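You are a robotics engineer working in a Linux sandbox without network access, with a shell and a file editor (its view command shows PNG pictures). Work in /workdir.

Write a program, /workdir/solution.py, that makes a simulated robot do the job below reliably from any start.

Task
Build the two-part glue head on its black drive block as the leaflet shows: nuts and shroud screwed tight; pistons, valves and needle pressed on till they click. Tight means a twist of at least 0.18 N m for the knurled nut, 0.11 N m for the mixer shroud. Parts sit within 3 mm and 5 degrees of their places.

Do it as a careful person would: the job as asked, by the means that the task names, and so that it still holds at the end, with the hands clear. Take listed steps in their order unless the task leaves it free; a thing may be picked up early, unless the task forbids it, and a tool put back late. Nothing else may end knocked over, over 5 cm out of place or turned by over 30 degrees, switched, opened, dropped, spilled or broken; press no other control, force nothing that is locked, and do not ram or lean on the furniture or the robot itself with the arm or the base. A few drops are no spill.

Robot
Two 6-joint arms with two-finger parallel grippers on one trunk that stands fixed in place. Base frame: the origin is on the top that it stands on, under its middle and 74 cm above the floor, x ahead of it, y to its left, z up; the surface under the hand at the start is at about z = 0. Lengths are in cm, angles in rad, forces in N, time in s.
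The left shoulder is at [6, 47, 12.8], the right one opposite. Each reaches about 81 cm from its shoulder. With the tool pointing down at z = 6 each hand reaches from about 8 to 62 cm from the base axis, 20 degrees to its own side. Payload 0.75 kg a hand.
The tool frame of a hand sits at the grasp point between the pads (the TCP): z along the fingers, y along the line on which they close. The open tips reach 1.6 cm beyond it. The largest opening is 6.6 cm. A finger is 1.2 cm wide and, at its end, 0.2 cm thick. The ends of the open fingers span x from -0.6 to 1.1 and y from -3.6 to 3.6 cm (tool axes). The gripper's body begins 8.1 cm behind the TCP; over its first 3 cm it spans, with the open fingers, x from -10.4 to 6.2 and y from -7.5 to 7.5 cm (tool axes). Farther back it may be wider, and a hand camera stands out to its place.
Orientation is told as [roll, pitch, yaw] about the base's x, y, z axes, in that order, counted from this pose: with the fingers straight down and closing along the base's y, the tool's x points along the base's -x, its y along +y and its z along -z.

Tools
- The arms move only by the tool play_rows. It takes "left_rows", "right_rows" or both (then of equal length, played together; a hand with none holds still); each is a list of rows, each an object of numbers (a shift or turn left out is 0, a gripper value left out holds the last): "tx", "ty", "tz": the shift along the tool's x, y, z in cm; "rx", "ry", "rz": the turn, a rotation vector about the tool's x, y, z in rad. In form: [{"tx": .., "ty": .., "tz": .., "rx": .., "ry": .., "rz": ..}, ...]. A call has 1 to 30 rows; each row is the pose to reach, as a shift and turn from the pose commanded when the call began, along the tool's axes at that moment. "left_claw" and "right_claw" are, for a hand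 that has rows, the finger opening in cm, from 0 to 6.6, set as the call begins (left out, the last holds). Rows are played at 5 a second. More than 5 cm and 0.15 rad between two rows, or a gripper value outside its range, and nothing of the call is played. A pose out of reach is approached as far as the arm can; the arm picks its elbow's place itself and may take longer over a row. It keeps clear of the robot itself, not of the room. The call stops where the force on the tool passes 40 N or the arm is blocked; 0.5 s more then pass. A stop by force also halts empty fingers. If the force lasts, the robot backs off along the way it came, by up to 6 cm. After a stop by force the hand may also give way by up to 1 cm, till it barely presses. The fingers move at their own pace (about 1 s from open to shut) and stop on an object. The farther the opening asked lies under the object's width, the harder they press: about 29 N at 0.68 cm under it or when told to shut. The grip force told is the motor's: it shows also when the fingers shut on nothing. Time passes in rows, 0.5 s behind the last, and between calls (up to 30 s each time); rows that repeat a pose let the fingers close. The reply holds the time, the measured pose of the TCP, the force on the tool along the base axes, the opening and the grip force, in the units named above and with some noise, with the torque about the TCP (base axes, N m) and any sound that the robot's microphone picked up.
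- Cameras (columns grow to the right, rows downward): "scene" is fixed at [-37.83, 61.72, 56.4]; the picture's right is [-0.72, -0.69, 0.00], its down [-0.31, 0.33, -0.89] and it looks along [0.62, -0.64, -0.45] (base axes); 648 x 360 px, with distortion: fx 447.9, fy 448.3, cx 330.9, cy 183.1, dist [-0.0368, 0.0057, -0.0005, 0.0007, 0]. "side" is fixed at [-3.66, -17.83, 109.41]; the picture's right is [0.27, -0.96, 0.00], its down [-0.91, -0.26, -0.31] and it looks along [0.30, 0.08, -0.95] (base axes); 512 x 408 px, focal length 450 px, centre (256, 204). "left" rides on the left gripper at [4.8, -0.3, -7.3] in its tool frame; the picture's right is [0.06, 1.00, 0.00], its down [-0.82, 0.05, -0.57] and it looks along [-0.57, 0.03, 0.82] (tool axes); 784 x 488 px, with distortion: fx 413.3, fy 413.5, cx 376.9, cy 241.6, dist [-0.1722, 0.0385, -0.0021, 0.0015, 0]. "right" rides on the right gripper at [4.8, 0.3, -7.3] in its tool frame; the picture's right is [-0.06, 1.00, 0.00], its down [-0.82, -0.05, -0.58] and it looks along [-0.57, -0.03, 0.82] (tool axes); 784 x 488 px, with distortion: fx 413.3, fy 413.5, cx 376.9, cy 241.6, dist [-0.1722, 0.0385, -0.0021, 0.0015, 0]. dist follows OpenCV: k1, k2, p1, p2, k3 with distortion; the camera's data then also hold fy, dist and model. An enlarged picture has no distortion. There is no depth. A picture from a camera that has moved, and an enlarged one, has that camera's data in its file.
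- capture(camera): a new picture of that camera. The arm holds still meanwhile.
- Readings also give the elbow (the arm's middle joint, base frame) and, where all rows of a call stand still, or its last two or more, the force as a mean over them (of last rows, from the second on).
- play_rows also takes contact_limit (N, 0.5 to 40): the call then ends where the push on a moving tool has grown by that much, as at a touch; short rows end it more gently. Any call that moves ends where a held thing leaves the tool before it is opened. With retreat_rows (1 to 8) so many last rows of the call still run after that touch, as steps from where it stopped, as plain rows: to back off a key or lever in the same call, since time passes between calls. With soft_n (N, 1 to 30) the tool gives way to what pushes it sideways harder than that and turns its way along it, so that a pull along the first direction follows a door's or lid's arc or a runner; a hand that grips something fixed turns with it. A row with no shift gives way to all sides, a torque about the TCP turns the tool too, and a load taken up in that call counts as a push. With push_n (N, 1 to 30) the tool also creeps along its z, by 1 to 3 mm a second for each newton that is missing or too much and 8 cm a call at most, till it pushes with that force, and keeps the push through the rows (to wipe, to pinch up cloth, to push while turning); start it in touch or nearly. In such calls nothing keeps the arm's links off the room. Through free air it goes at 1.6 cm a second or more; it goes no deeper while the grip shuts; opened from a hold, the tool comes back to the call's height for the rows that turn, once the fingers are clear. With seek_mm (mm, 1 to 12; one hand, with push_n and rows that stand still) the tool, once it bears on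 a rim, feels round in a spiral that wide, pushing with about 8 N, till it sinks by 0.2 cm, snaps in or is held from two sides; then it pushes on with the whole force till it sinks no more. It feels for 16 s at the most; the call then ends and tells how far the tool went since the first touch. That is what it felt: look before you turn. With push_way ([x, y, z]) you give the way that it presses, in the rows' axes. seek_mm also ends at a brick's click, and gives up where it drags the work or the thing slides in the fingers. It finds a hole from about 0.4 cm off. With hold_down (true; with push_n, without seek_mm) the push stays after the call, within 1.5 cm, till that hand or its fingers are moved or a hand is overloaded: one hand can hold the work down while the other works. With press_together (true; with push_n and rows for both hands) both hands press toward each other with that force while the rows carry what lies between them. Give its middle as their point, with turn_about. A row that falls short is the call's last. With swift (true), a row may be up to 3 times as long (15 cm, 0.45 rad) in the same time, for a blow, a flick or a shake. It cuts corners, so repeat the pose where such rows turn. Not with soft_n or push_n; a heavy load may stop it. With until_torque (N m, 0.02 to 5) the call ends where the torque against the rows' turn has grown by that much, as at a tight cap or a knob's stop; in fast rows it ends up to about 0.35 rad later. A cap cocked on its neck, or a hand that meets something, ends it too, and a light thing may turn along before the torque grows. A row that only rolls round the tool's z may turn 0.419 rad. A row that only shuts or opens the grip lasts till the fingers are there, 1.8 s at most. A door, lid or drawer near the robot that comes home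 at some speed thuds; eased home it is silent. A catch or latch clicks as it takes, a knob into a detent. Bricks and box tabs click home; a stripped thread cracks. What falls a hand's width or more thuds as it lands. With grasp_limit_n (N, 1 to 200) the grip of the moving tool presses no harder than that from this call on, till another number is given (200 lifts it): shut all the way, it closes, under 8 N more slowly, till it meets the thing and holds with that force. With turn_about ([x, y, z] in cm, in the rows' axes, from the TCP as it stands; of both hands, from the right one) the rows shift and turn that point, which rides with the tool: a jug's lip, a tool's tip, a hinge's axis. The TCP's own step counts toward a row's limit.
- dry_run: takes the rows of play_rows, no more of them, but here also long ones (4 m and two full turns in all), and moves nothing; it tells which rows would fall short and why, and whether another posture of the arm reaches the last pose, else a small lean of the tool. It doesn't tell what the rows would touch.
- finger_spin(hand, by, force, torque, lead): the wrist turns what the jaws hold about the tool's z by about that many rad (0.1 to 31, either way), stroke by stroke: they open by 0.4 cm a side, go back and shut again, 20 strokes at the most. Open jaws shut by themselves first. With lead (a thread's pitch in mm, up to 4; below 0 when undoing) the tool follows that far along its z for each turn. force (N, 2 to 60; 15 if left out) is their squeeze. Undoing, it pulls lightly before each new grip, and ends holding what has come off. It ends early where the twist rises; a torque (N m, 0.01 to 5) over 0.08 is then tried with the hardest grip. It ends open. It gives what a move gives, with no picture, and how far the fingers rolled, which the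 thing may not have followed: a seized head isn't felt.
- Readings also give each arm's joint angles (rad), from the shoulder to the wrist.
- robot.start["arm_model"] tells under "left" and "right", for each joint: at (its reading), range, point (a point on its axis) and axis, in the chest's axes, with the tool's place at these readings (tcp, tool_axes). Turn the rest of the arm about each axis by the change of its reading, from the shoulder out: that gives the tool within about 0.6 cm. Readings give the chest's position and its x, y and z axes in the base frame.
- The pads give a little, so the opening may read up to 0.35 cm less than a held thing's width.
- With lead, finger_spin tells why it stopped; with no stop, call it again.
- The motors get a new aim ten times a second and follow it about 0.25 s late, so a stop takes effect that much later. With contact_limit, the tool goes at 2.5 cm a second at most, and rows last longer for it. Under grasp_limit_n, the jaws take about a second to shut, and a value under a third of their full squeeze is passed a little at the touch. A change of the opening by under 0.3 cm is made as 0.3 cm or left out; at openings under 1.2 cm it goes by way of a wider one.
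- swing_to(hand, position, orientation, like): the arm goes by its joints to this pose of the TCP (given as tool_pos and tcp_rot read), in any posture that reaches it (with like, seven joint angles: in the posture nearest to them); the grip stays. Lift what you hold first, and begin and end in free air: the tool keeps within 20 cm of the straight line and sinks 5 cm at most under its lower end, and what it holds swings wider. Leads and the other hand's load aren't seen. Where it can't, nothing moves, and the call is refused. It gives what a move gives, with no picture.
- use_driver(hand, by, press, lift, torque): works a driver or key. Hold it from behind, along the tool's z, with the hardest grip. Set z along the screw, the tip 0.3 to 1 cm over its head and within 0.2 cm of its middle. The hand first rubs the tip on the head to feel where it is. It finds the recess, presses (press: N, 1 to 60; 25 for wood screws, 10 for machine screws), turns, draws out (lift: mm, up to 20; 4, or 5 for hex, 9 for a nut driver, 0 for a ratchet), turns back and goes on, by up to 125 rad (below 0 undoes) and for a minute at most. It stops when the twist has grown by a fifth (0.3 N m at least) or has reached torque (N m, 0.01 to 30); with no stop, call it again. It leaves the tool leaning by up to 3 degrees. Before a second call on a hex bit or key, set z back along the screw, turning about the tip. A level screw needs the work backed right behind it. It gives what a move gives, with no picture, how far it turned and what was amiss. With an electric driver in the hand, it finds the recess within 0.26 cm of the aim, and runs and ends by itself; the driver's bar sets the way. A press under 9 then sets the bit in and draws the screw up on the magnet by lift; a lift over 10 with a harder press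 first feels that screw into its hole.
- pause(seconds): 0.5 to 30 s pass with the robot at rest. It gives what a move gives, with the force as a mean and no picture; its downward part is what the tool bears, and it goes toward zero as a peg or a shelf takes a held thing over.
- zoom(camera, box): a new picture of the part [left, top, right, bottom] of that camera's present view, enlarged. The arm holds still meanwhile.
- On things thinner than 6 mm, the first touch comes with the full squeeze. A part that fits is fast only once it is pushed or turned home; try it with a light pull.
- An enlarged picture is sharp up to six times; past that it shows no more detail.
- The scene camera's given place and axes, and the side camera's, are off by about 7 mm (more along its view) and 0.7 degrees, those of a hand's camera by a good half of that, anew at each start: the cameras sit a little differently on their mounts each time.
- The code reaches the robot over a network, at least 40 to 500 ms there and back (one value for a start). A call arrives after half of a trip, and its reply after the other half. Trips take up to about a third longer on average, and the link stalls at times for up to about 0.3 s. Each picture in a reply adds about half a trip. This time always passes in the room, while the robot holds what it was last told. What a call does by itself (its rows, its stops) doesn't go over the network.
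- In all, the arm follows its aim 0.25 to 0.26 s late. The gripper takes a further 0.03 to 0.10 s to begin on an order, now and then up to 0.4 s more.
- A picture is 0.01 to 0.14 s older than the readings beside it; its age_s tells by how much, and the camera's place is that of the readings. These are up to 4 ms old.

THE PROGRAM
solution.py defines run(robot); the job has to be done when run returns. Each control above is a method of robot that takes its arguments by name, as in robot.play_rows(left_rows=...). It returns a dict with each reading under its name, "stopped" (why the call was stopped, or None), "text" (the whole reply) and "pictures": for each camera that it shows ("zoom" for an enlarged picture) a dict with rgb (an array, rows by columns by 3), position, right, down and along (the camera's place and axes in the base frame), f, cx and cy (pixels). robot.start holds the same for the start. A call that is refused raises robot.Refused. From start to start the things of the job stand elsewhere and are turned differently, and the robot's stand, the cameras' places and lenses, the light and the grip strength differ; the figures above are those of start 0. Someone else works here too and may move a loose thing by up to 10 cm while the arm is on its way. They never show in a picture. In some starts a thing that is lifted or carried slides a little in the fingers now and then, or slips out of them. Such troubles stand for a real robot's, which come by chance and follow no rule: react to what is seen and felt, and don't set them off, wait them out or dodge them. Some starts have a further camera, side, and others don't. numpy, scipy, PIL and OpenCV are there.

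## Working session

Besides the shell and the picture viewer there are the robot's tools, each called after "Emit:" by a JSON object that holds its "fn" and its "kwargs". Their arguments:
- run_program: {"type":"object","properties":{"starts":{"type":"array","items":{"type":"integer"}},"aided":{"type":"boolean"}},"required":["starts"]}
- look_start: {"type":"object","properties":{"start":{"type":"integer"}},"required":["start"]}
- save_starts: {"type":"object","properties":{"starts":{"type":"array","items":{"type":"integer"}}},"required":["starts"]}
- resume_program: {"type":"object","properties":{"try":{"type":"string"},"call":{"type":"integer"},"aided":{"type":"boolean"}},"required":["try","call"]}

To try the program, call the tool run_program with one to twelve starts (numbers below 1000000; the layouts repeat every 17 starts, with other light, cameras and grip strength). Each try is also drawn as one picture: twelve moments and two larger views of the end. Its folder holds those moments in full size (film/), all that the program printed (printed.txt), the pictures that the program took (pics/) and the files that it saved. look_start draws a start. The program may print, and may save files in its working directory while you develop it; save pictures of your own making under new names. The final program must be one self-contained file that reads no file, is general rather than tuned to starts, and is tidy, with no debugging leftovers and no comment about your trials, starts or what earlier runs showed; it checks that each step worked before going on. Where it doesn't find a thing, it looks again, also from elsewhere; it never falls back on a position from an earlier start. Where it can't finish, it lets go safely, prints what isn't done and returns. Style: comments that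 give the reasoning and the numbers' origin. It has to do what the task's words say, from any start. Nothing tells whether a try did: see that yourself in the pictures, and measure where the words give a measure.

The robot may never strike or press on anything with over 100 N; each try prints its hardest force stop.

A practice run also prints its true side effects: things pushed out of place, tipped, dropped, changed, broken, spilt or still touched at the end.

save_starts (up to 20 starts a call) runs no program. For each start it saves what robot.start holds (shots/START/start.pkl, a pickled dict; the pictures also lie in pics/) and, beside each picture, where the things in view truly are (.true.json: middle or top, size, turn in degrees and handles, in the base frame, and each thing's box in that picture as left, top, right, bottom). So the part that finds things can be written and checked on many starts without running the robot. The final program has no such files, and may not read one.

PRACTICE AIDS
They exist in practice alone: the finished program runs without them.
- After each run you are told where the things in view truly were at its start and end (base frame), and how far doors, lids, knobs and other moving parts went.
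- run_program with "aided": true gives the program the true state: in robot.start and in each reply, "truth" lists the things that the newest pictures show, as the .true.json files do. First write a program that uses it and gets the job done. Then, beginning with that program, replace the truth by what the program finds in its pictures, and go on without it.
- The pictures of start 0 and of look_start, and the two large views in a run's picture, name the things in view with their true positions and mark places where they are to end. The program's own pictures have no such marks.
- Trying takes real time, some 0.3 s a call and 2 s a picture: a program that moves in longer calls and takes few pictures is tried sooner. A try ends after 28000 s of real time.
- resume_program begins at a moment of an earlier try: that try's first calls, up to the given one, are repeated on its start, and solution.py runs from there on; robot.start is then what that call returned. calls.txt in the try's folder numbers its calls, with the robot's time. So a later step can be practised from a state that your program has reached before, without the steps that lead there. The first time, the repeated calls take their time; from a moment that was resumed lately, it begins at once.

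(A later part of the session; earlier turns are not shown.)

```bash
cd /workdir && ls -la . src dev exp && wc -l src/*.py && ls runs
```

```text
.:
total 108
drwxr-xr-x  9 agent agent  4096 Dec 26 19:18 .
drwxr-xr-x 22 root  root   4096 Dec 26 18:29 ..
drwxr-xr-x  4 agent agent  4096 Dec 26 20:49 dev
drwxr-xr-x  2 agent agent  4096 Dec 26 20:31 exp
drwxr-xr-x  2 agent agent  4096 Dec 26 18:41 pics
drwxr-xr-x 40 agent agent  4096 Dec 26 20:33 runs
drwxr-xr-x 19 agent agent  4096 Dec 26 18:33 shots
-rw-r--r--  1 agent agent 62873 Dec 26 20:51 solution.py
drwxr-xr-x  2 agent agent  4096 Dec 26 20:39 src
drwxr-xr-x  3 agent agent  4096 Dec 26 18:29 start0

dev:
total 59480
drwxr-xr-x 4 agent agent     4096 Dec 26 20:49 .
drwxr-xr-x 9 agent agent     4096 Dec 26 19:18 ..
drwxr-xr-x 2 agent agent     4096 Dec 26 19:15 __pycache__
-rw-r--r-- 1 agent agent 59835771 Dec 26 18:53 ba.pkl
-rw-r--r-- 1 agent agent    10073 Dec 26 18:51 ba.py
-rw-r--r-- 1 agent agent     3461 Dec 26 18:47 blockfit.py
-rw-r--r-- 1 agent agent      938 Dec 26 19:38 blocks.pkl
-rw-r--r-- 1 agent agent      762 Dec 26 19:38 blocks.py
-rw-r--r-- 1 agent agent      271 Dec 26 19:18 build.py
drwxr-xr-x 2 agent agent     4096 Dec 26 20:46 cal
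-rw-r--r-- 1 agent agent     1993 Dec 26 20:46 cal2.py
-rw-r--r-- 1 agent agent     3650 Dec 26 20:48 cal4.py
-rw-r--r-- 1 agent agent     1795 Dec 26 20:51 caltest.py
-rw-r--r-- 1 agent agent   924765 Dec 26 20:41 col.pkl
-rw-r--r-- 1 agent agent     2692 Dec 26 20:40 colstat.py
-rw-r--r-- 1 agent agent     4767 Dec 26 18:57 dl.py
-rw-r--r-- 1 agent agent     1631 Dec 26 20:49 findtest.py
-rw-r--r-- 1 agent agent     1953 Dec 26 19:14 fric.py
-rw-r--r-- 1 agent agent     1003 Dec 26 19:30 fric2.py
-rw-r--r-- 1 agent agent     1217 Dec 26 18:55 grip1.py
-rw-r--r-- 1 agent agent      485 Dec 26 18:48 kin1.pkl
-rw-r--r-- 1 agent agent     1869 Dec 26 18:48 kin1.py
-rw-r--r-- 1 agent agent      437 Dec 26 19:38 layouts.py
-rw-r--r-- 1 agent agent     1912 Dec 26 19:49 mock.py
-rw-r--r-- 1 agent agent      730 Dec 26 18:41 mont.py
-rw-r--r-- 1 agent agent     1214 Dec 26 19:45 plandiag.py
-rw-r--r-- 1 agent agent     3221 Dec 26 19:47 plantest.py
-rw-r--r-- 1 agent agent     4383 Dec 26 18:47 poses005.pkl
-rw-r--r-- 1 agent agent     2314 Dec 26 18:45 rough.py
-rw-r--r-- 1 agent agent      848 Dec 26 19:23 showlog.py
-rw-r--r-- 1 agent agent     2704 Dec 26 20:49 sv.py
-rw-r--r-- 1 agent agent     5830 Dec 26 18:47 vis0.py

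exp:
total 44
drwxr-xr-x 2 agent agent 4096 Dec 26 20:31 .
drwxr-xr-x 9 agent agent 4096 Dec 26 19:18 ..
-rw-r--r-- 1 agent agent 4530 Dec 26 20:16 common.py
-rw-r--r-- 1 agent agent 1141 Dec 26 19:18 e1.py
-rw-r--r-- 1 agent agent 1198 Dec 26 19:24 e2.py
-rw-r--r-- 1 agent agent  954 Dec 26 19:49 e3.py
-rw-r--r-- 1 agent agent 1461 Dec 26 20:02 e4.py
-rw-r--r-- 1 agent agent 2166 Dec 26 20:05 e5.py
-rw-r--r-- 1 agent agent  958 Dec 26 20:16 e6.py
-rw-r--r-- 1 agent agent 1575 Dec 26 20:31 e7.py

src:
total 88
drwxr-xr-x 2 agent agent  4096 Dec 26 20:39 .
drwxr-xr-x 9 agent agent  4096 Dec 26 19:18 ..
-rw-r--r-- 1 agent agent   443 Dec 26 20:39 00_head.py
-rw-r--r-- 1 agent agent  5442 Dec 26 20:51 10_geometry.py
-rw-r--r-- 1 agent agent 10357 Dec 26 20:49 20_arm.py
-rw-r--r-- 1 agent agent 11105 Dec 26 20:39 30_things.py
-rw-r--r-- 1 agent agent  5661 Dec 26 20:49 35_room.py
-rw-r--r-- 1 agent agent  8950 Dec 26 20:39 40_grasps.py
-rw-r--r-- 1 agent agent  6852 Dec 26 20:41 50_view.py
-rw-r--r-- 1 agent agent  3815 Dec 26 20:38 55_fit.py
-rw-r--r-- 1 agent agent  7542 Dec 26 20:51 56_find.py
-rw-r--r-- 1 agent agent  2688 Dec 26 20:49 58_calibrate.py
   17 src/00_head.py
  130 src/10_geometry.py
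  198 src/20_arm.py
  188 src/30_things.py
   98 src/35_room.py
  158 src/40_grasps.py
  113 src/50_view.py
   60 src/55_fit.py
  132 src/56_find.py
   40 src/58_calibrate.py
 1134 total
002_start0
003_start1
004_start1
005_start1
006_start1
007_start1
008_start1
009_start1
009_start3
010_start1
011_start0
012_start2
012_start4
012_start5
013_start4
014_start1
015_start1
016_start1
017_start1
017_start6
017_start7
018_start1
019_start1
020_start1
021_start1
022_start1
023_start0
023_start1
023_start10
023_start11
023_start2
023_start3
023_start4
023_start5
023_start6
023_start7
023_start8
023_start9
```

```bash
cd /workdir && cat src/00_head.py src/10_geometry.py src/20_arm.py
```

```text
"""Builds the two-part glue head on its drive block.

Lengths are in cm, angles in rad, forces in N.  A pose is a 4x4 matrix.
"""
import functools

import cv2
import numpy as np
from scipy.optimize import least_squares, lsq_linear
from scipy.sparse.csgraph import dijkstra
from scipy.spatial.transform import Rotation

X, Y, Z = np.eye(3)


class Trouble(Exception):
    """A step did not work out; the caller decides whether to try again."""
# ---------------------------------------------------------------- geometry

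def unit(v):
    v = np.asarray(v, float)
    return v / (np.linalg.norm(v, axis=-1, keepdims=True) + 1e-12)


def turn(vector):
    """Rotation matrix of a rotation vector."""
    return Rotation.from_rotvec(np.asarray(vector, float)).as_matrix()


def turn_of(matrix):
    """Rotation vector of a rotation matrix or a pose."""
    return Rotation.from_matrix(matrix[..., :3, :3]).as_rotvec()


def about(axis, angle):
    """Rotation(s) about the coordinate axis 0, 1 or 2."""
    c, s = np.cos(angle), np.sin(angle)
    i, j = (axis + 1) % 3, (axis + 2) % 3
    R = np.zeros(np.shape(angle) + (3, 3))
    R[..., axis, axis] = 1
    R[..., i, i], R[..., j, j], R[..., j, i], R[..., i, j] = c, c, s, -s
    return R


def pose(position=(0, 0, 0), rotation=np.eye(3)):
    position = np.asarray(position, float)
    T = np.zeros(np.broadcast_shapes(position.shape[:-1], rotation.shape[:-2]) + (4, 4))
    T[..., :3, :3], T[..., :3, 3], T[..., 3, 3] = rotation, position, 1
    return T


def inverse(T):
    R = np.swapaxes(T[..., :3, :3], -1, -2)
    return pose(-(R @ T[..., :3, 3:])[..., 0], R)


def carry(T, points):
    """Points of the frame T, told in T's parent frame."""
    return np.asarray(points) @ np.swapaxes(T[..., :3, :3], -1, -2) + (
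        T[..., None, :3, 3] if T.ndim > 2 else T[:3, 3])


def shifted(T, by):
    return pose(by) @ T


def aligning(a, b):
    """The smallest rotation that takes the direction a to the direction b."""
    axis = np.cross(unit(a), unit(b))
    angle = np.arctan2(np.linalg.norm(axis), unit(a) @ unit(b))
    return turn(unit(axis if np.linalg.norm(axis) > 1e-9 else np.cross(a, [.6, .8, .1])) * angle)


def angle_between(a, b):
    return np.arccos(np.clip((unit(a) * unit(b)).sum(-1), -1, 1))


def scattered(points, count, taken):
    """Indices of points that each lie as far as can be from those taken before."""
    distance, chosen = np.linalg.norm(points[:, None] - taken, axis=2).min(1), []
    for _ in range(count):
        chosen.append(distance.argmax())
        distance = np.minimum(distance, np.linalg.norm(points - points[chosen[-1]], axis=1))
    return chosen


# ---------------------------------------------------------------- kinematics
# Sizes and axes are those of robot.start["arm_model"].  The left arm mirrors the right one.

TOOL_DOWN = np.diag([-1., 1, -1])
UPPER_ARM, FOREARM, HAND = np.array([6., 0, 30]), 30., 19.98
# The waist may only turn from -1.14 to 1.34 before the arm meets its own stand.  The wrist is kept
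# bent one way, off the straight posture where rows would leave its two roll joints undecided.
JOINT_LOW = np.array([-1.05, -1.2, .45, -2.4, .2, -2.95])
JOINT_HIGH = np.array([1.325, 1.15, 2.95, 2.4, 2.12, 2.95])


class Chain:
    """Closed-form kinematics of one arm, for one posture or an array of them.

    errors: how the arm differs from its model: in its six joint readings, in the lengths of upper arm
    and forearm, and by a shift and a turn of the shoulder.
    """

    def __init__(self, side, errors=np.zeros(14)):
        self.mirror = -1 if side == 'left' else 1
        self.offsets, self.upper, self.fore = errors[:6], UPPER_ARM + Z * errors[6], FOREARM + errors[7]
        self.shoulder = pose([6, -47 * self.mirror, 12.8] + errors[8:11], turn(errors[11:]))

    def links(self, q):
        """Elbow, wrist and tool pose."""
        q = np.moveaxis(q + self.offsets, -1, 0)
        R = self.shoulder[:3, :3] @ about(2, self.mirror * q[0]) @ about(1, q[1])
        elbow = self.shoulder[:3, 3] + R @ self.upper
        R = R @ about(1, q[2])
        wrist = elbow + R[..., 2] * self.fore
        R = R @ about(2, self.mirror * q[3]) @ about(1, q[4]) @ about(2, self.mirror * q[5])
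        return elbow, wrist, pose(wrist + R[..., 2] * HAND, R)

    def tool(self, q):
        return self.links(q)[2]

    def solve(self, T):
        """Joint angles for a tool pose; NaN where it is beyond the stretched arm."""
        T = inverse(self.shoulder) @ T
        upper, fore, bend = np.linalg.norm(self.upper), self.fore, np.arctan2(self.upper[0], self.upper[2])
        x, y, z = np.moveaxis(T[..., :3, 3] - T[..., :3, 2] * HAND, -1, 0)
        waist, out = np.arctan2(y, x), np.hypot(x, y)
        span = np.hypot(out, z)
        with np.errstate(invalid='ignore'):
            lift = np.arctan2(out, z) - bend - np.arccos((upper ** 2 + span ** 2 - fore ** 2) / (2 * upper * span))
            elbow = np.pi + bend - np.arccos((upper ** 2 + fore ** 2 - span ** 2) / (2 * upper * fore))
        M = np.swapaxes(about(2, waist) @ about(1, lift + elbow), -1, -2) @ T[..., :3, :3]
        return np.stack([self.mirror * waist, lift, elbow,
                         self.mirror * np.arctan2(M[..., 1, 2], M[..., 0, 2]),
                         np.arccos(np.clip(M[..., 2, 2], -1, 1)),
                         self.mirror * np.arctan2(M[..., 2, 1], -M[..., 2, 0])], -1) - self.offsets

    def jacobian(self, q):
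        """Shift of the TCP and turn of the tool, in base axes, for each joint."""
        T, moved = self.tool(q), self.tool(q + 1e-5 * np.eye(6))
        return np.c_[moved[:, :3, 3] - T[:3, 3], turn_of(moved @ inverse(T))].T / 1e-5


def joint_room(q):
    """How far a posture is from the nearest joint limit; negative outside or out of reach."""
    return np.nan_to_num(np.minimum(q - JOINT_LOW, JOINT_HIGH - q).min(-1), nan=-1.)
# ---------------------------------------------------------------- one arm

OPEN = 6.6
ROW_KEYS = ('tx', 'ty', 'tz', 'rx', 'ry', 'rz')
# N m per rad by which each joint gives way, as the force readings show it.
STIFFNESS = np.array([43., 265, 227, 78, 37, 10.4])


def gap(a, b):
    """Shift and turn, in base axes, from the pose b to the pose a."""
    return np.r_[a[:3, 3] - b[:3, 3], turn_of(a @ inverse(b))]


class Arm:
    """Moves one arm to true tool poses, in spite of its sag, friction and joint offsets."""

    def __init__(self, robot, side):
        self.robot, self.side = robot, side
        self.chain = self.true = Chain(side)   # as the robot takes the arm to be, and as it is
        self.slack = np.zeros(6)     # where each joint stands in its friction band, -1 to 1
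        self.bias = np.zeros(6)      # lead of the commanded pose that the model doesn't explain
        # The camera in the tool's frame: as its pictures tell it, and as it truly sits.
        self.told_mount = self.mount = pose([4.77, .28 * self.chain.mirror, -7.32], about(2, .06 * self.chain.mirror)
                                            @ about(1, -.612) @ about(2, np.pi / 2))
        self.claw = OPEN
        self.read(robot.start)
        self.aim = self.aim_for(self.q)   # the commanded pose, to which rows are relative

    def read(self, reply):
        def value(name):
            return np.array(reply[f'{self.side}_{name}'], float)
        q = np.delete(value('joint angles'), 2)   # the third reading is no joint of this arm
        told = pose(value('tool_pos'), Rotation.from_euler('xyz', value('tcp_rot')).as_matrix() @ TOOL_DOWN)
        # The angles come in steps of 1.5 mrad, the position to 0.1 mm: use both.
        weight = np.repeat([100., 1000.], 3)
        self.q = q + np.linalg.lstsq(np.r_[self.chain.jacobian(q) * weight[:, None], np.eye(6) * 1600],
                                     np.r_[gap(told, self.chain.tool(q)) * weight, np.zeros(6)], rcond=None)[0]
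        self.opening, self.force, self.torque = float(value('opening')), value('contact_force'), value('torque')
        self.reply = reply

    def tool(self, q=None):
        """The true tool pose, now or at the motor angles q."""
        return self.true.tool(self.q if q is None else q)

    def solve(self, T):
        return self.true.solve(T)

    def drag(self, q):
        """Each joint's sag, and half the width of its friction band.

        Measured by moving to and fro in free air: the sag goes with the moment of the arm's weight,
        and so does the shoulder's friction.
        """
        elbow, wrist, T = self.chain.links(q + np.r_[np.zeros((1, 6)), 1e-4 * np.eye(6)])
        height = elbow[:, 2] + .3 * wrist[:, 2] + 1.2 * T[:, 2, 3]
        moment = (height[1:] - height[0]) / 1e-2
        return .021 * moment, np.array([1.6, 3 + 11 * abs(moment[1]), 6.5, 3.2, 3.6, 1.8]) / 1000

    def aim_for(self, q, slack=0.):
        """The pose to command so that the motors come to the angles q."""
        sag, friction = self.drag(q)
        T = self.chain.tool(q + sag + slack * friction)
        return pose(T[:3, 3] + self.bias[:3], turn(self.bias[3:]) @ T[:3, :3])

    def play(self, aims, claw=None, **options):
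        """Plays commanded poses as rows, 30 to a call.  Tells whether all of them were played."""
        rows, last = [], self.aim
        for aim in aims:   # rows may be 5 cm and 0.15 rad long
            step = gap(aim, last)
            count = int(max(np.linalg.norm(step[:3]) / 4.8, np.linalg.norm(step[3:]) / .145)) + 1
            rows += [pose(last[:3, 3] + step[:3] * k / count, turn(step[3:] * k / count) @ last[:3, :3])
                     for k in range(1, count + 1)]
            last = aim
        for part in np.array_split(np.array(rows), -(-len(rows) // 30)):
            steps = inverse(self.aim) @ part
            arguments = {f'{self.side}_rows': [dict(zip(ROW_KEYS, map(float, row)))
                                               for row in np.c_[steps[:, :3, 3], turn_of(steps)]]}
            if claw is not None:
                self.claw = arguments[f'{self.side}_claw'] = float(np.clip(claw, 0, OPEN))
            self.read(self.robot.play_rows(**arguments, **options))
            self.aim, claw = part[-1], None
            if self.reply.get('stopped') or 'out of reach' in self.reply['text']:
                self.rebase()
                return False
        return True

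    def rebase(self):
        """After a stop the robot commands the pose that it measures."""
        self.slack, self.bias = np.zeros(6), np.zeros(6)
        self.aim = self.chain.tool(self.q)

    def follow(self, postures, pace=3.5, claw=None, free=True, **options):
        """Moves along a joint path in rows of about `pace` cm.  Tells whether it got to the end.

        The aim leads each joint by its sag and friction.  In free air, what is then left between
        aim and reading is kept as the bias for the next move.
        """
        aims, slack, q = [], self.slack, self.q
        for goal in postures:
            fine = np.linspace(q, goal, 9)
            T = self.chain.tool(fine)
            step = inverse(T[:-1]) @ T[1:]
            count = int(8 * max(np.linalg.norm(step[:, :3, 3], axis=1).max() / pace,
                                np.linalg.norm(turn_of(step), axis=1).max() / .125,
                                np.abs(fine[1] - fine[0]).max() / .16)) + 1
            for row in np.linspace(q, goal, count + 1)[1:]:
                slack = np.clip(slack + (goal - q) / count / .0012, -1, 1)
                aims.append(self.aim_for(row, slack))
            q = goal
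        if not self.play(aims, claw, **options):
            return False
        self.slack = slack
        if free:
            self.bias += gap(self.aim, self.aim_for(self.q, slack))
        return True

    def line(self, goal, step=1.):
        """Postures along the straight line from the present tool pose to the goal."""
        T = self.tool()
        way = gap(goal, T)
        share = np.linspace(0, 1, int(max(np.linalg.norm(way[:3]) / step, np.linalg.norm(way[3:]) / .1)) + 2)[1:, None]
        postures = self.solve(pose(T[:3, 3] + share * way[:3], turn(share * way[3:]) @ T[:3, :3]))
        if np.isnan(postures).any() or np.abs(np.diff(np.r_[[self.q], postures], axis=0)).max() > 1:
            raise Trouble('a straight move leaves the reach of the arm')
        return postures

    def slide(self, goal, pace=1.5, claw=None, **options):
        """Moves the tool straight to the goal through free air."""
        if not self.follow(self.line(goal, pace * .95), pace, claw, **options):
            raise Trouble('the hand met something')

    def miss(self, goal, point):
        """How far a point of the tool, and its turn, are from where the goal has them."""
        return gap(goal @ pose(point), self.tool() @ pose(point))

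    def nudge(self, goal, point, way):
        """One small correction that puts sideways accuracy first.

        Turning a big joint round means crossing its whole friction band, which spoils more than it
        mends; so those only go on the way they last went, and the others make up for them.
        """
        J = self.true.jacobian(self.q)
        J[:3] += np.cross(J[3:].T, self.tool()[:3, :3] @ point).T
        weight = np.diag([0, 0, 0, 150., 150, 150])
        weight[:3, :3] = 50 * np.eye(3) - 42 * np.outer(way, way)
        one_way = np.sign(self.slack) * [0, 1, 1, 0, 1, 0]
        step = lsq_linear(np.r_[weight @ J, np.eye(6) * 60], np.r_[weight @ self.miss(goal, point), np.zeros(6)],
                          (np.where(one_way > 0, 0, -np.inf), np.where(one_way < 0, 0, np.inf))).x
        if not self.follow([self.q + step] * 2):
            raise Trouble('the hand met something')

    def creep(self, goal, within, point=np.zeros(3), way=-Z, **options):
        """Arrives at the goal along `way`, in ever smaller steps that each mend the last one's error."""
        if self.miss(goal, point)[:3] @ way > 1.1:
            self.slide(shifted(goal, -.7 * way), **options)
        for left in (.35, .12, .04, 0, 0):
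            miss = self.miss(goal, point)[:3]
            along = miss @ way
            if np.linalg.norm(miss - along * way) < within and along < .1 + within:
                break
            self.nudge(shifted(goal, -min(left, max(along - .1, 0)) * way), point, way)

    def pushing(self, force, q, point=np.zeros(3)):
        """The pose to command so that a point of the tool, held at the posture q, exerts a force."""
        load = np.r_[force, np.cross(self.tool(q)[:3, :3] @ point, force)]
        bend = self.chain.jacobian(q).T @ load / 100 / STIFFNESS
        return self.aim_for(q + bend, np.clip(bend / .01, -1, 1))

    def ramp(self, aim, rows):
        """Commanded poses that lead evenly from the present one to another."""
        way = gap(aim, self.aim)
        return [pose(self.aim[:3, 3] + way[:3] * k / rows, turn(way[3:] * k / rows) @ self.aim[:3, :3])
                for k in range(1, rows + 1)]

    def press(self, force, goal, point, rows=3):
        """Pushes a point of the tool down with about this force, and steers it over the goal meanwhile."""
        aim = self.pushing(-force * Z, self.solve(shifted(goal, -Z * self.miss(goal, point)[2])), point)
        return self.play(self.ramp(aim, rows) + [aim])

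    def relax(self):
        """Takes the strain out of the arm, so that it doesn't jump when the fingers open."""
        self.slack = np.zeros(6)
        self.play(self.ramp(self.aim_for(self.q), 2))

    def roll(self, angle, claw=None, wait=0, **options):
        """Turns the last joint alone, once the fingers have had `wait` rows to move.  Tells if it got there."""
        angles = np.r_[np.zeros(wait), np.linspace(0, angle, 2 + int(abs(angle) / .41))[1:]]
        arguments = {f'{self.side}_rows': [{'rz': float(value)} for value in angles]}
        if claw is not None:
            self.claw = arguments[f'{self.side}_claw'] = float(claw)
        self.read(self.robot.play_rows(**arguments, **options))
        self.aim = self.aim @ pose(rotation=about(2, angle))
        if self.reply.get('stopped'):
            self.rebase()
        return not self.reply.get('stopped')

    def grip(self, claw, rows=1, **options):
        self.play([self.aim] * rows, claw, **options)
```

```bash
cd /workdir && cat src/30_things.py src/35_room.py
```

```text
# ---------------------------------------------------------------- the things
# Sizes were measured from close pictures.  Each part has its origin under its middle and its z axis
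# pointing up as it is built in.  The block and the manifold have their long side along y.

MAT, PALE, DARK, BLUE, RED, ORANGE, YELLOW, GREEN, UNKNOWN = range(9)


def circle(centre, r):
    """Samples round a level circle: their places, the step from one to the next, and the way outward."""
    count = 32 if r > .5 else 12
    out = about(2, (np.arange(count) + .5) * 2 * np.pi / count)[:, :, 0]
    return centre + r * out, np.cross(Z, out) * 2 * np.pi * r / count, out


def rectangle(centre, u, v):
    """The same for the rectangle with the half sides u and v, leaving out its corners."""
    sides = []
    for across, along in (u, v), (-u, v), (v, u), (-v, u):
        length = np.linalg.norm(along)
        share = np.linspace(-1, 1, min(4 + int(4 * length), 40))[:, None] * max(1 - .5 / length, .7)
        sides.append(np.broadcast_arrays(centre + across + share * along, (share[1] - share[0]) * along, unit(across)))
    return np.concatenate(sides, axis=1)


def edge(samples, below, above):
    """Edge samples with the normals of the two faces that meet there, each given as (outward, upward)."""
    points, steps, out = samples
    return np.stack([points, steps, below[0] * out + below[1] * Z, above[0] * out + above[1] * Z], 1)


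def hole(x, y, z, r, facing=1):
    return edge(circle([x, y, z], r), (0, facing), (0, facing))


def bands(r, *heights):
    return [edge(circle(Z * z, r), (1, 0), (1, 0)) for z in heights]


class Kind:
    """A shape, made of lathed bodies (x, y, [(radius, z), ...]) and boxes (half x, half y, z0, z1, chamfer).

    paint: from the bottom up, (up to this z, its colours, colours that it may also show).
    labels: the square letters A (centre, normal, half side); each has a B across the middle.
    hold, width: the height at which the fingers take it, and its width there.
    lying: on its side, the height of its middle and how far its top end points down.
    """

    def __init__(self, name, lathes=(), boxes=(), paint=(), marks=(), labels=(), hold=0., width=0., lying=None):
        self.name, self.boxes, self.paint, self.hold, self.width = name, boxes, paint, hold, width
        self.lying_height, self.slant = lying or (width / 2, 0.)
        self.lathes = [(np.array([x, y, 0.]), np.array(profile, float)) for x, y, profile in lathes]
        # For collisions everything is a prism: centre, half sizes, radius of its upright edges.
        self.prisms = [([0, 0, (z0 + z1) / 2], [hx, hy, (z1 - z0) / 2], 0) for hx, hy, z0, z1, _ in boxes]
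        edges, cones = list(marks), []
        for hx, hy, z0, z1, c in boxes:
            edges += [edge(rectangle(Z * z, X * (hx - less), Y * (hy - less)), *faces) for z, less, faces in (
                (z0, 0, [(0, -1), (1, 0)]), (z1 - c, 0, [(1, 0), (.7, .7)]), (z1, c, [(.7, .7), (0, 1)]))]
        for centre, profile in self.lathes:
            normals = unit(np.diff(np.r_[profile[:1] * [0, 1], profile, profile[-1:] * [0, 1]], axis=0)[:, ::-1] * [1, -1])
            edges += [edge(circle(centre + Z * z, r), *normals[i:i + 2]) for i, (r, z) in enumerate(profile)]
            for (r0, z0), (r1, z1) in zip(profile, profile[1:]):
                if z1 - z0 > .25:
                    r = max(r0, r1)
                    self.prisms.append((centre + Z * (z0 + z1) / 2, [r, r, (z1 - z0) / 2], r))
                    cones.append([*centre[:2], r0, z0, r1, z1])
        self.labels = []
        for centre, normal, half in labels:
            for sign in 1, -1:
                points, steps, _ = samples = rectangle(np.array(centre) * [1, sign, 1], Y * half, np.cross(normal, Y) * half)
                edges.append(np.stack(np.broadcast_arrays(points, steps, normal, normal), 1))
                self.labels.append((points - .25 * half * samples[2], normal, sign))
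        self.rims, self.cones = np.concatenate(edges), np.reshape(cones, (-1, 6))
        self.foot = 2 * max(self.prisms[0][1][:2])
        self.height = max(centre[2] + half[2] for centre, half, _ in self.prisms)
        self.radius = np.linalg.norm(self.rims[:, 0] - Z * self.height / 2, axis=1).max()

    def balls(self):
        """Balls (x, y, z, radius) that roughly fill it, for while it is carried."""
        balls = []
        for centre, half, _ in self.prisms:
            r = min(half[:2])
            for y in np.linspace(r - half[1], half[1] - r, 1 + int(2 * (half[1] - r) / 1.5)):
                for z in np.linspace(-1, 1, 3) * max(half[2] - .7 * r, 0):
                    balls.append([centre[0], centre[1] + y, centre[2] + z, min(r, half[2] + .3 * r)])
        return np.unique(balls, axis=0)

    def edges(self, eye):
        """Edge samples that face the eye: places, steps, and weights, which are halved inside the outline."""
        facing = np.einsum('ik,ijk->ij', unit(eye - self.rims[:, 0]), self.rims[:, 2:])
        seen = facing.max(1) > .12
        found = [(self.rims[seen, 0], self.rims[seen, 1], np.where(facing[seen].min(1) < 0, 1, .5))]
        for x, y, r0, z0, r1, z1 in self.cones:   # the two lines along which the eye grazes a cone
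            cosine = (r0 + (r1 - r0) * (eye[2] - z0) / (z1 - z0)) / np.hypot(eye[0] - x, eye[1] - y)
            count = 3 + int(3 * (z1 - z0))
            for sign in (1, -1) * int(abs(cosine) < 1):
                out = about(2, np.arctan2(eye[1] - y, eye[0] - x) + sign * np.arccos(cosine))[:, 0]
                step = (out * (r1 - r0) + Z * (z1 - z0)) / count
                found.append(([x, y, z0] + out * r0 + np.outer(np.arange(count) + .5, step),
                              np.tile(step, (count, 1)), np.ones(count)))
        return [np.concatenate(column) for column in zip(*found)]

    def hides(self, eye, points):
        """Which points it hides from the eye; its own surface doesn't count."""
        ray = points - eye
        ray[np.abs(ray) < 1e-9] = 1e-9
        x, y, r0, z0, r1, z1 = self.cones.T[:, :, None]
        ends = (np.array([z0 + .01, z1 - .01]) - eye[2]) / ray[:, 2]
        first, last = np.maximum(ends.min(0), 0), np.minimum(ends.max(0), 1)
        nearest = ((x - eye[0]) * ray[:, 0] + (y - eye[1]) * ray[:, 1]) / (ray[:, :2] ** 2).sum(1)
        at = eye + np.array([first, last, np.clip(nearest, first, last)])[..., None] * ray
        within = np.hypot(at[..., 0] - x, at[..., 1] - y) < r0 + (r1 - r0) * (at[..., 2] - z0) / (z1 - z0) - .03
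        hidden = (within & (first < last)).any((0, 1))
        for hx, hy, z0, z1, c in self.boxes:
            c = c / 2 + .03
            ends = (np.array([[[c - hx, c - hy, z0 + .01]], [[hx - c, hy - c, z1 - c]]]) - eye) / ray
            hidden |= np.maximum(ends.min(0).max(1), 0) < np.minimum(ends.max(0).min(1), 1)
        return hidden


def turned(name, profile, **more):
    return Kind(name, [(0, 0, profile)], **more)


def barrel(name, r, colour):
    return turned(name, [(r, 0), (r, 4.94), (r - .06, 5)], paint=[(5, [colour], [DARK])], hold=3.5, width=2 * r,
                  marks=bands(r, .7, 4.4) + [hole(0, 0, 5, r - .26), hole(0, 0, 0, r - .26, -1)])


def piston(name, r, bore):
    return turned(name, [(r, 0), (r, 1.62), (r - .18, 1.8)], paint=[(1.8, [PALE], [DARK])], hold=1., width=2 * r,
                  marks=bands(r, .39, .59, 1.19, 1.4) + [hole(0, 0, 0, bore, -1)])


TIE_ROD = [(.6, 3.4), (.6, 8.4), (.4, 8.4), (.4, 9.9), (.29, 9.9), (.29, 11.5), (.2, 11.6)]
BLOCK = Kind('drive block',
             [(0, 6.4, TIE_ROD), (0, -6.4, TIE_ROD),
              (0, 2.1, [(.75, 3.4), (.75, 4.6), (.35, 4.6), (.35, 5.48), (.23, 5.6)]),
              (0, -2.1, [(.65, 3.4), (.65, 4.6), (.25, 4.6), (.25, 5.48), (.13, 5.6)])],
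             [(4.2, 9.4, 0, .8, .1), (2.5, 7.6, .8, 3.4, .15)],
             paint=[(.9, [PALE], [DARK]), (3.5, [DARK], []), (12, [PALE, DARK], [MAT])], hold=3.2,
             marks=[hole(x, y, 1.03, .17) for x in (-3.4, 3.4) for y in (-8.6, 8.6)], labels=[([-2.5, 2, 2], -X, .65)])
LARGE_PISTON, SMALL_PISTON = piston('large piston', 1.36, .37), piston('small piston', .96, .27)
RESIN_BARREL, HARDENER_BARREL = barrel('resin barrel', 1.8, BLUE), barrel('hardener barrel', 1.4, RED)
MANIFOLD = Kind('manifold', [(0, 0, [(1.28, 2.5), (1.28, 4.23), (.89, 4.23), (.89, 5.06), (.4, 5.06), (.4, 5.85), (.25, 6)])],
                [(2, 7.6, .5, 2.5, .08)], paint=[(6, [PALE], [DARK, BLUE, RED])], hold=1.5, width=4.,
                marks=[hole(0, sign * y, 2.5, r) for y, r in ((2.9, .81), (6.4, .43)) for sign in (1, -1)],
                labels=[([-1.2, 4.5, 2.5], Z, .5), ([-2, 2.1, 1.47], -X, .7)])
NUT = turned('knurled nut', [(.74, 0), (.74, .88), (1.25, .88), (1.25, 2.06)], paint=[(2.1, [YELLOW], [DARK, ORANGE])],
             marks=[hole(0, 0, 2.06, .32), hole(0, 0, 0, .32, -1)], hold=1.5, width=2.5, lying=(1.05, -.5))
VALVE = turned('check valve', [(.6, 0), (.68, .08), (.68, 1.85), (.75, 1.85), (.75, 2.8), (.7, 2.86)],
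               paint=[(1.85, [PALE, DARK], [MAT]), (2.9, [ORANGE], [RED, YELLOW, DARK])],
               marks=bands(.68, .28, .44, .72, .88) + [hole(0, 0, 2.86, .29)], hold=2.3, width=1.5, lying=(.73, -.038))
MIXER = turned('mixer tube', [(.86, 0), (.86, 1.02), (.52, 1.64), (.52, 5.8), (.27, 5.8), (.27, 6.7)],
               paint=[(6.7, [PALE], [DARK, GREEN])], hold=3.6, width=1.04, lying=(.7, .071))
SHROUD = turned('mixer shroud', [(1.34, 0), (1.34, 2.4), (1.06, 2.4), (1.06, 5.6)], paint=[(5.6, [DARK], [PALE])],
                marks=[hole(0, 0, 5.6, .61), hole(0, 0, 0, 1.14, -1)], hold=3.9, width=2.12, lying=(1.3, .087))
NEEDLE = turned('dosing needle', [(.6, 0), (.6, 1.29), (.2, 1.74), (.06, 1.74), (.06, 2.7)],
                paint=[(1.74, [GREEN], [DARK]), (2.7, [PALE], [MAT, DARK])], hold=.75, width=1.2)
PEG_BOARD = Kind('peg board', boxes=[(2.8, 8.5, 0, .75, .08)], paint=[(1, [PALE], [DARK])], hold=.6)
# The leaflet's frame lies in its sheet: origin in the middle of its lower edge, z up the slope.
LEAFLET = Kind('leaflet', boxes=[(.2, 21, 0, 32.3, 0)], paint=[(33, [PALE], range(DARK, UNKNOWN))], hold=2.,
               lying=(13.24, -.96))
# The robot keeps 1 cm off its own post by itself; the column leans backwards.
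POST = turned('post', [(5.9, 0), (5.9, 5.6), (3.6, 5.6), (3.6, 14)])
STAND = turned('stand of an arm', [(10.5, 0), (10.5, 1.5), (6, 1.5), (6, 13)])


class Thing:
    def __init__(self, kind, where, margin=.25):
        self.kind, self.pose = kind, where
        self.margin = margin   # how far off its place may be, sideways

    @property
    def middle(self):
        return carry(self.pose, Z * self.kind.height / 2)


STANDING, LYING, UPSIDE_DOWN = range(3)


def resting(kind, place, heading, attitude):
    """The pose of a thing that rests on the table with its middle over a place."""
    R = about(2, heading) @ about(1, (0, np.pi / 2 + kind.slant, np.pi)[attitude])
    return pose(np.r_[place, kind.lying_height if attitude == LYING else kind.height / 2] - R[:, 2] * kind.height / 2, R)


def is_lying(where):
    return abs(where[2, 2]) < .85
# ---------------------------------------------------------------- keeping clear

def finger_balls():
    """One shut finger as balls.  Rows: z, its two edges in x, its inner and outer face in y."""
    sections = np.array([[1.5, -.35, .85, 0, .2], [.6, -.6, 1.1, .08, .42], [-.5, -.9, 1.3, .2, .8],
                         [-2, -1.5, 1.7, .35, 1.4], [-4, -2.3, 2.3, .55, 2.2], [-7, -2.8, 2.8, .7, 2.7]])[::-1]
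    balls = []
    for z in (1.5, 1., .5, 0, -.6, -1.3, -2.2, -3.3, -4.6, -6.2):
        x0, x1, inner, outer = (np.interp(z, sections[:, 0], column) for column in sections.T[1:])
        r = (outer - inner) / 2
        balls += [[x, inner + r, z, r] for x in np.linspace(x0 + r, x1 - r, 3)]
    return np.array(balls)


FINGER = finger_balls()
# The rail of the fingers, the camera on +x, the housing on -x and the wrist, each with 0.4 cm to spare.
HAND_BODY = np.array([[x, y, -9.3, 2.2] for x in (-1, .6) for y in np.linspace(-6.1, 6.1, 6)]
                     + [[4.9, 0, -8.3, 1.7], [3.2, 0, -10.5, 2], [-8.4, 0, -12, 3.7], [-4.4, 0, -12.5, 3.7],
                        [0, 0, -13, 4], [0, 0, -17, 4], [0, 0, -20.5, 4]])


class Room:
    """What the arms have to keep clear of: the table and a list of things."""

    def __init__(self, things):
        self.solids = [(inverse(thing.pose @ pose(centre)), np.array(half) - [r, r, 0], r, thing.margin,
                        carry(thing.pose, centre), np.linalg.norm(half))
                       for thing in things for centre, half, r in thing.kind.prisms]

    def distance(self, points, beyond=5.):
        """Distance of points from the nearest thing, exact up to `beyond`."""
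        flat = points.reshape(-1, 3).astype(np.float32)
        nearest = np.full(len(flat), beyond, np.float32)
        for to_local, half, r, margin, centre, size in self.solids:
            reach = size + margin + beyond
            near = np.flatnonzero(np.abs(flat[:, 2] - centre[2]) < reach)
            near = near[np.abs(flat[near, 1] - centre[1]) < reach]
            out = np.abs(carry(to_local, flat[near])) - half
            side = np.hypot(np.maximum(out[:, 0], 0), np.maximum(out[:, 1], 0)) - r - margin
            side += np.minimum(out[:, :2].max(1), 0)
            away = np.hypot(np.maximum(side, 0), np.maximum(out[:, 2], 0)) + np.minimum(np.maximum(side, out[:, 2]), 0)
            nearest[near] = np.minimum(nearest[near], away)
        return nearest.reshape(points.shape[:-1])

    def clearance(self, arm, postures, opening, load=None):
        """For each posture, the least room round hand, forearm and the balls of a load; 3 at most."""
        balls = np.concatenate([FINGER, FINGER * [1, -1, 1, 1], HAND_BODY] + [load] * (load is not None))
        spread = np.r_[np.repeat([.5, -.5], len(FINGER)), np.zeros(len(balls) - 2 * len(FINGER))]
        elbow, wrist, T = arm.true.links(np.atleast_2d(postures))
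        hand = carry(T, balls[:, :3]) + spread[:, None] * (T[:, :3, 1] * np.reshape(opening, (-1, 1)))[:, None]
        forearm = wrist[:, None] + np.linspace(.15, .9, 5)[:, None] * (elbow - wrist)[:, None]
        points, radii = np.concatenate([hand, forearm], 1), np.r_[balls[:, 3], [4] * 5]
        return np.minimum((np.minimum(self.distance(points, 7.), points[..., 2]) - radii).min(1), 3)

    def route(self, arm, goal, opening, load=None):
        """A joint path from where the arm stands to the goal, by way of a lazily checked road map."""
        ends = np.array([arm.q, goal])
        at_ends, tight = arm.tool(ends), self.clearance(arm, ends, opening, load)
        random = np.random.default_rng(0)

        def passable(a, b):
            q = np.linspace(a, b, 3 + int(np.abs(b - a) @ JOINT_LEVERS / 1.2))
            # The arm cuts corners by up to 2 cm at speed; only near the ends may there be less room.
            from_ends = np.linalg.norm(arm.tool(q)[:, None, :3, 3] - at_ends[:, :3, 3], axis=2)
            return (self.clearance(arm, q, opening, load) > np.minimum(tight - .25 + .2 * from_ends, 2.2).min(1)).all()

        if passable(*ends):
            return [goal]
        above = arm.solve(np.array([shifted(T, Z * up) for T in at_ends for up in (2, 5, 9, 14)]))
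        nodes = np.r_[ends, above[joint_room(above) > 0]]
        blocked, checked = {(0, 1)}, set()
        for spread in (0, .15, .3, .5):
            if spread:
                near = nodes[random.integers(min(len(nodes), 10), size=(2, 70))]
                more = near[0] + random.random((70, 1)) ** 2 * (near[1] - near[0]) + random.normal(0, spread, (70, 6))
                more = np.clip(more - [0, spread, 0, 0, 0, 0], JOINT_LOW, JOINT_HIGH)
                nodes = np.r_[nodes, more[self.clearance(arm, more, opening, load) > 2.4][:25]]
            length = np.linalg.norm((nodes[:, None] - nodes) * JOINT_LEVERS, axis=2) + 4
            for _ in range(150):
                for i, j in blocked:
                    length[i, j] = length[j, i] = 0
                before = dijkstra(length, indices=1, return_predecessors=True)[1]
                path = [0]
                while before[path[-1]] >= 0:
                    path.append(before[path[-1]])
                if path[-1] != 1:
                    break
                for leg in zip(path, path[1:]):
                    if leg not in checked and not passable(*nodes[list(leg)]):
                        blocked.add(leg)
                        break
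                    checked.add(leg)
                else:
                    return list(nodes[path[1:]])
        raise Trouble('no free way for the arm')


JOINT_LEVERS = np.array([45., 45, 40, 18, 20, 9])   # cm that the hand sweeps per rad of each joint
```

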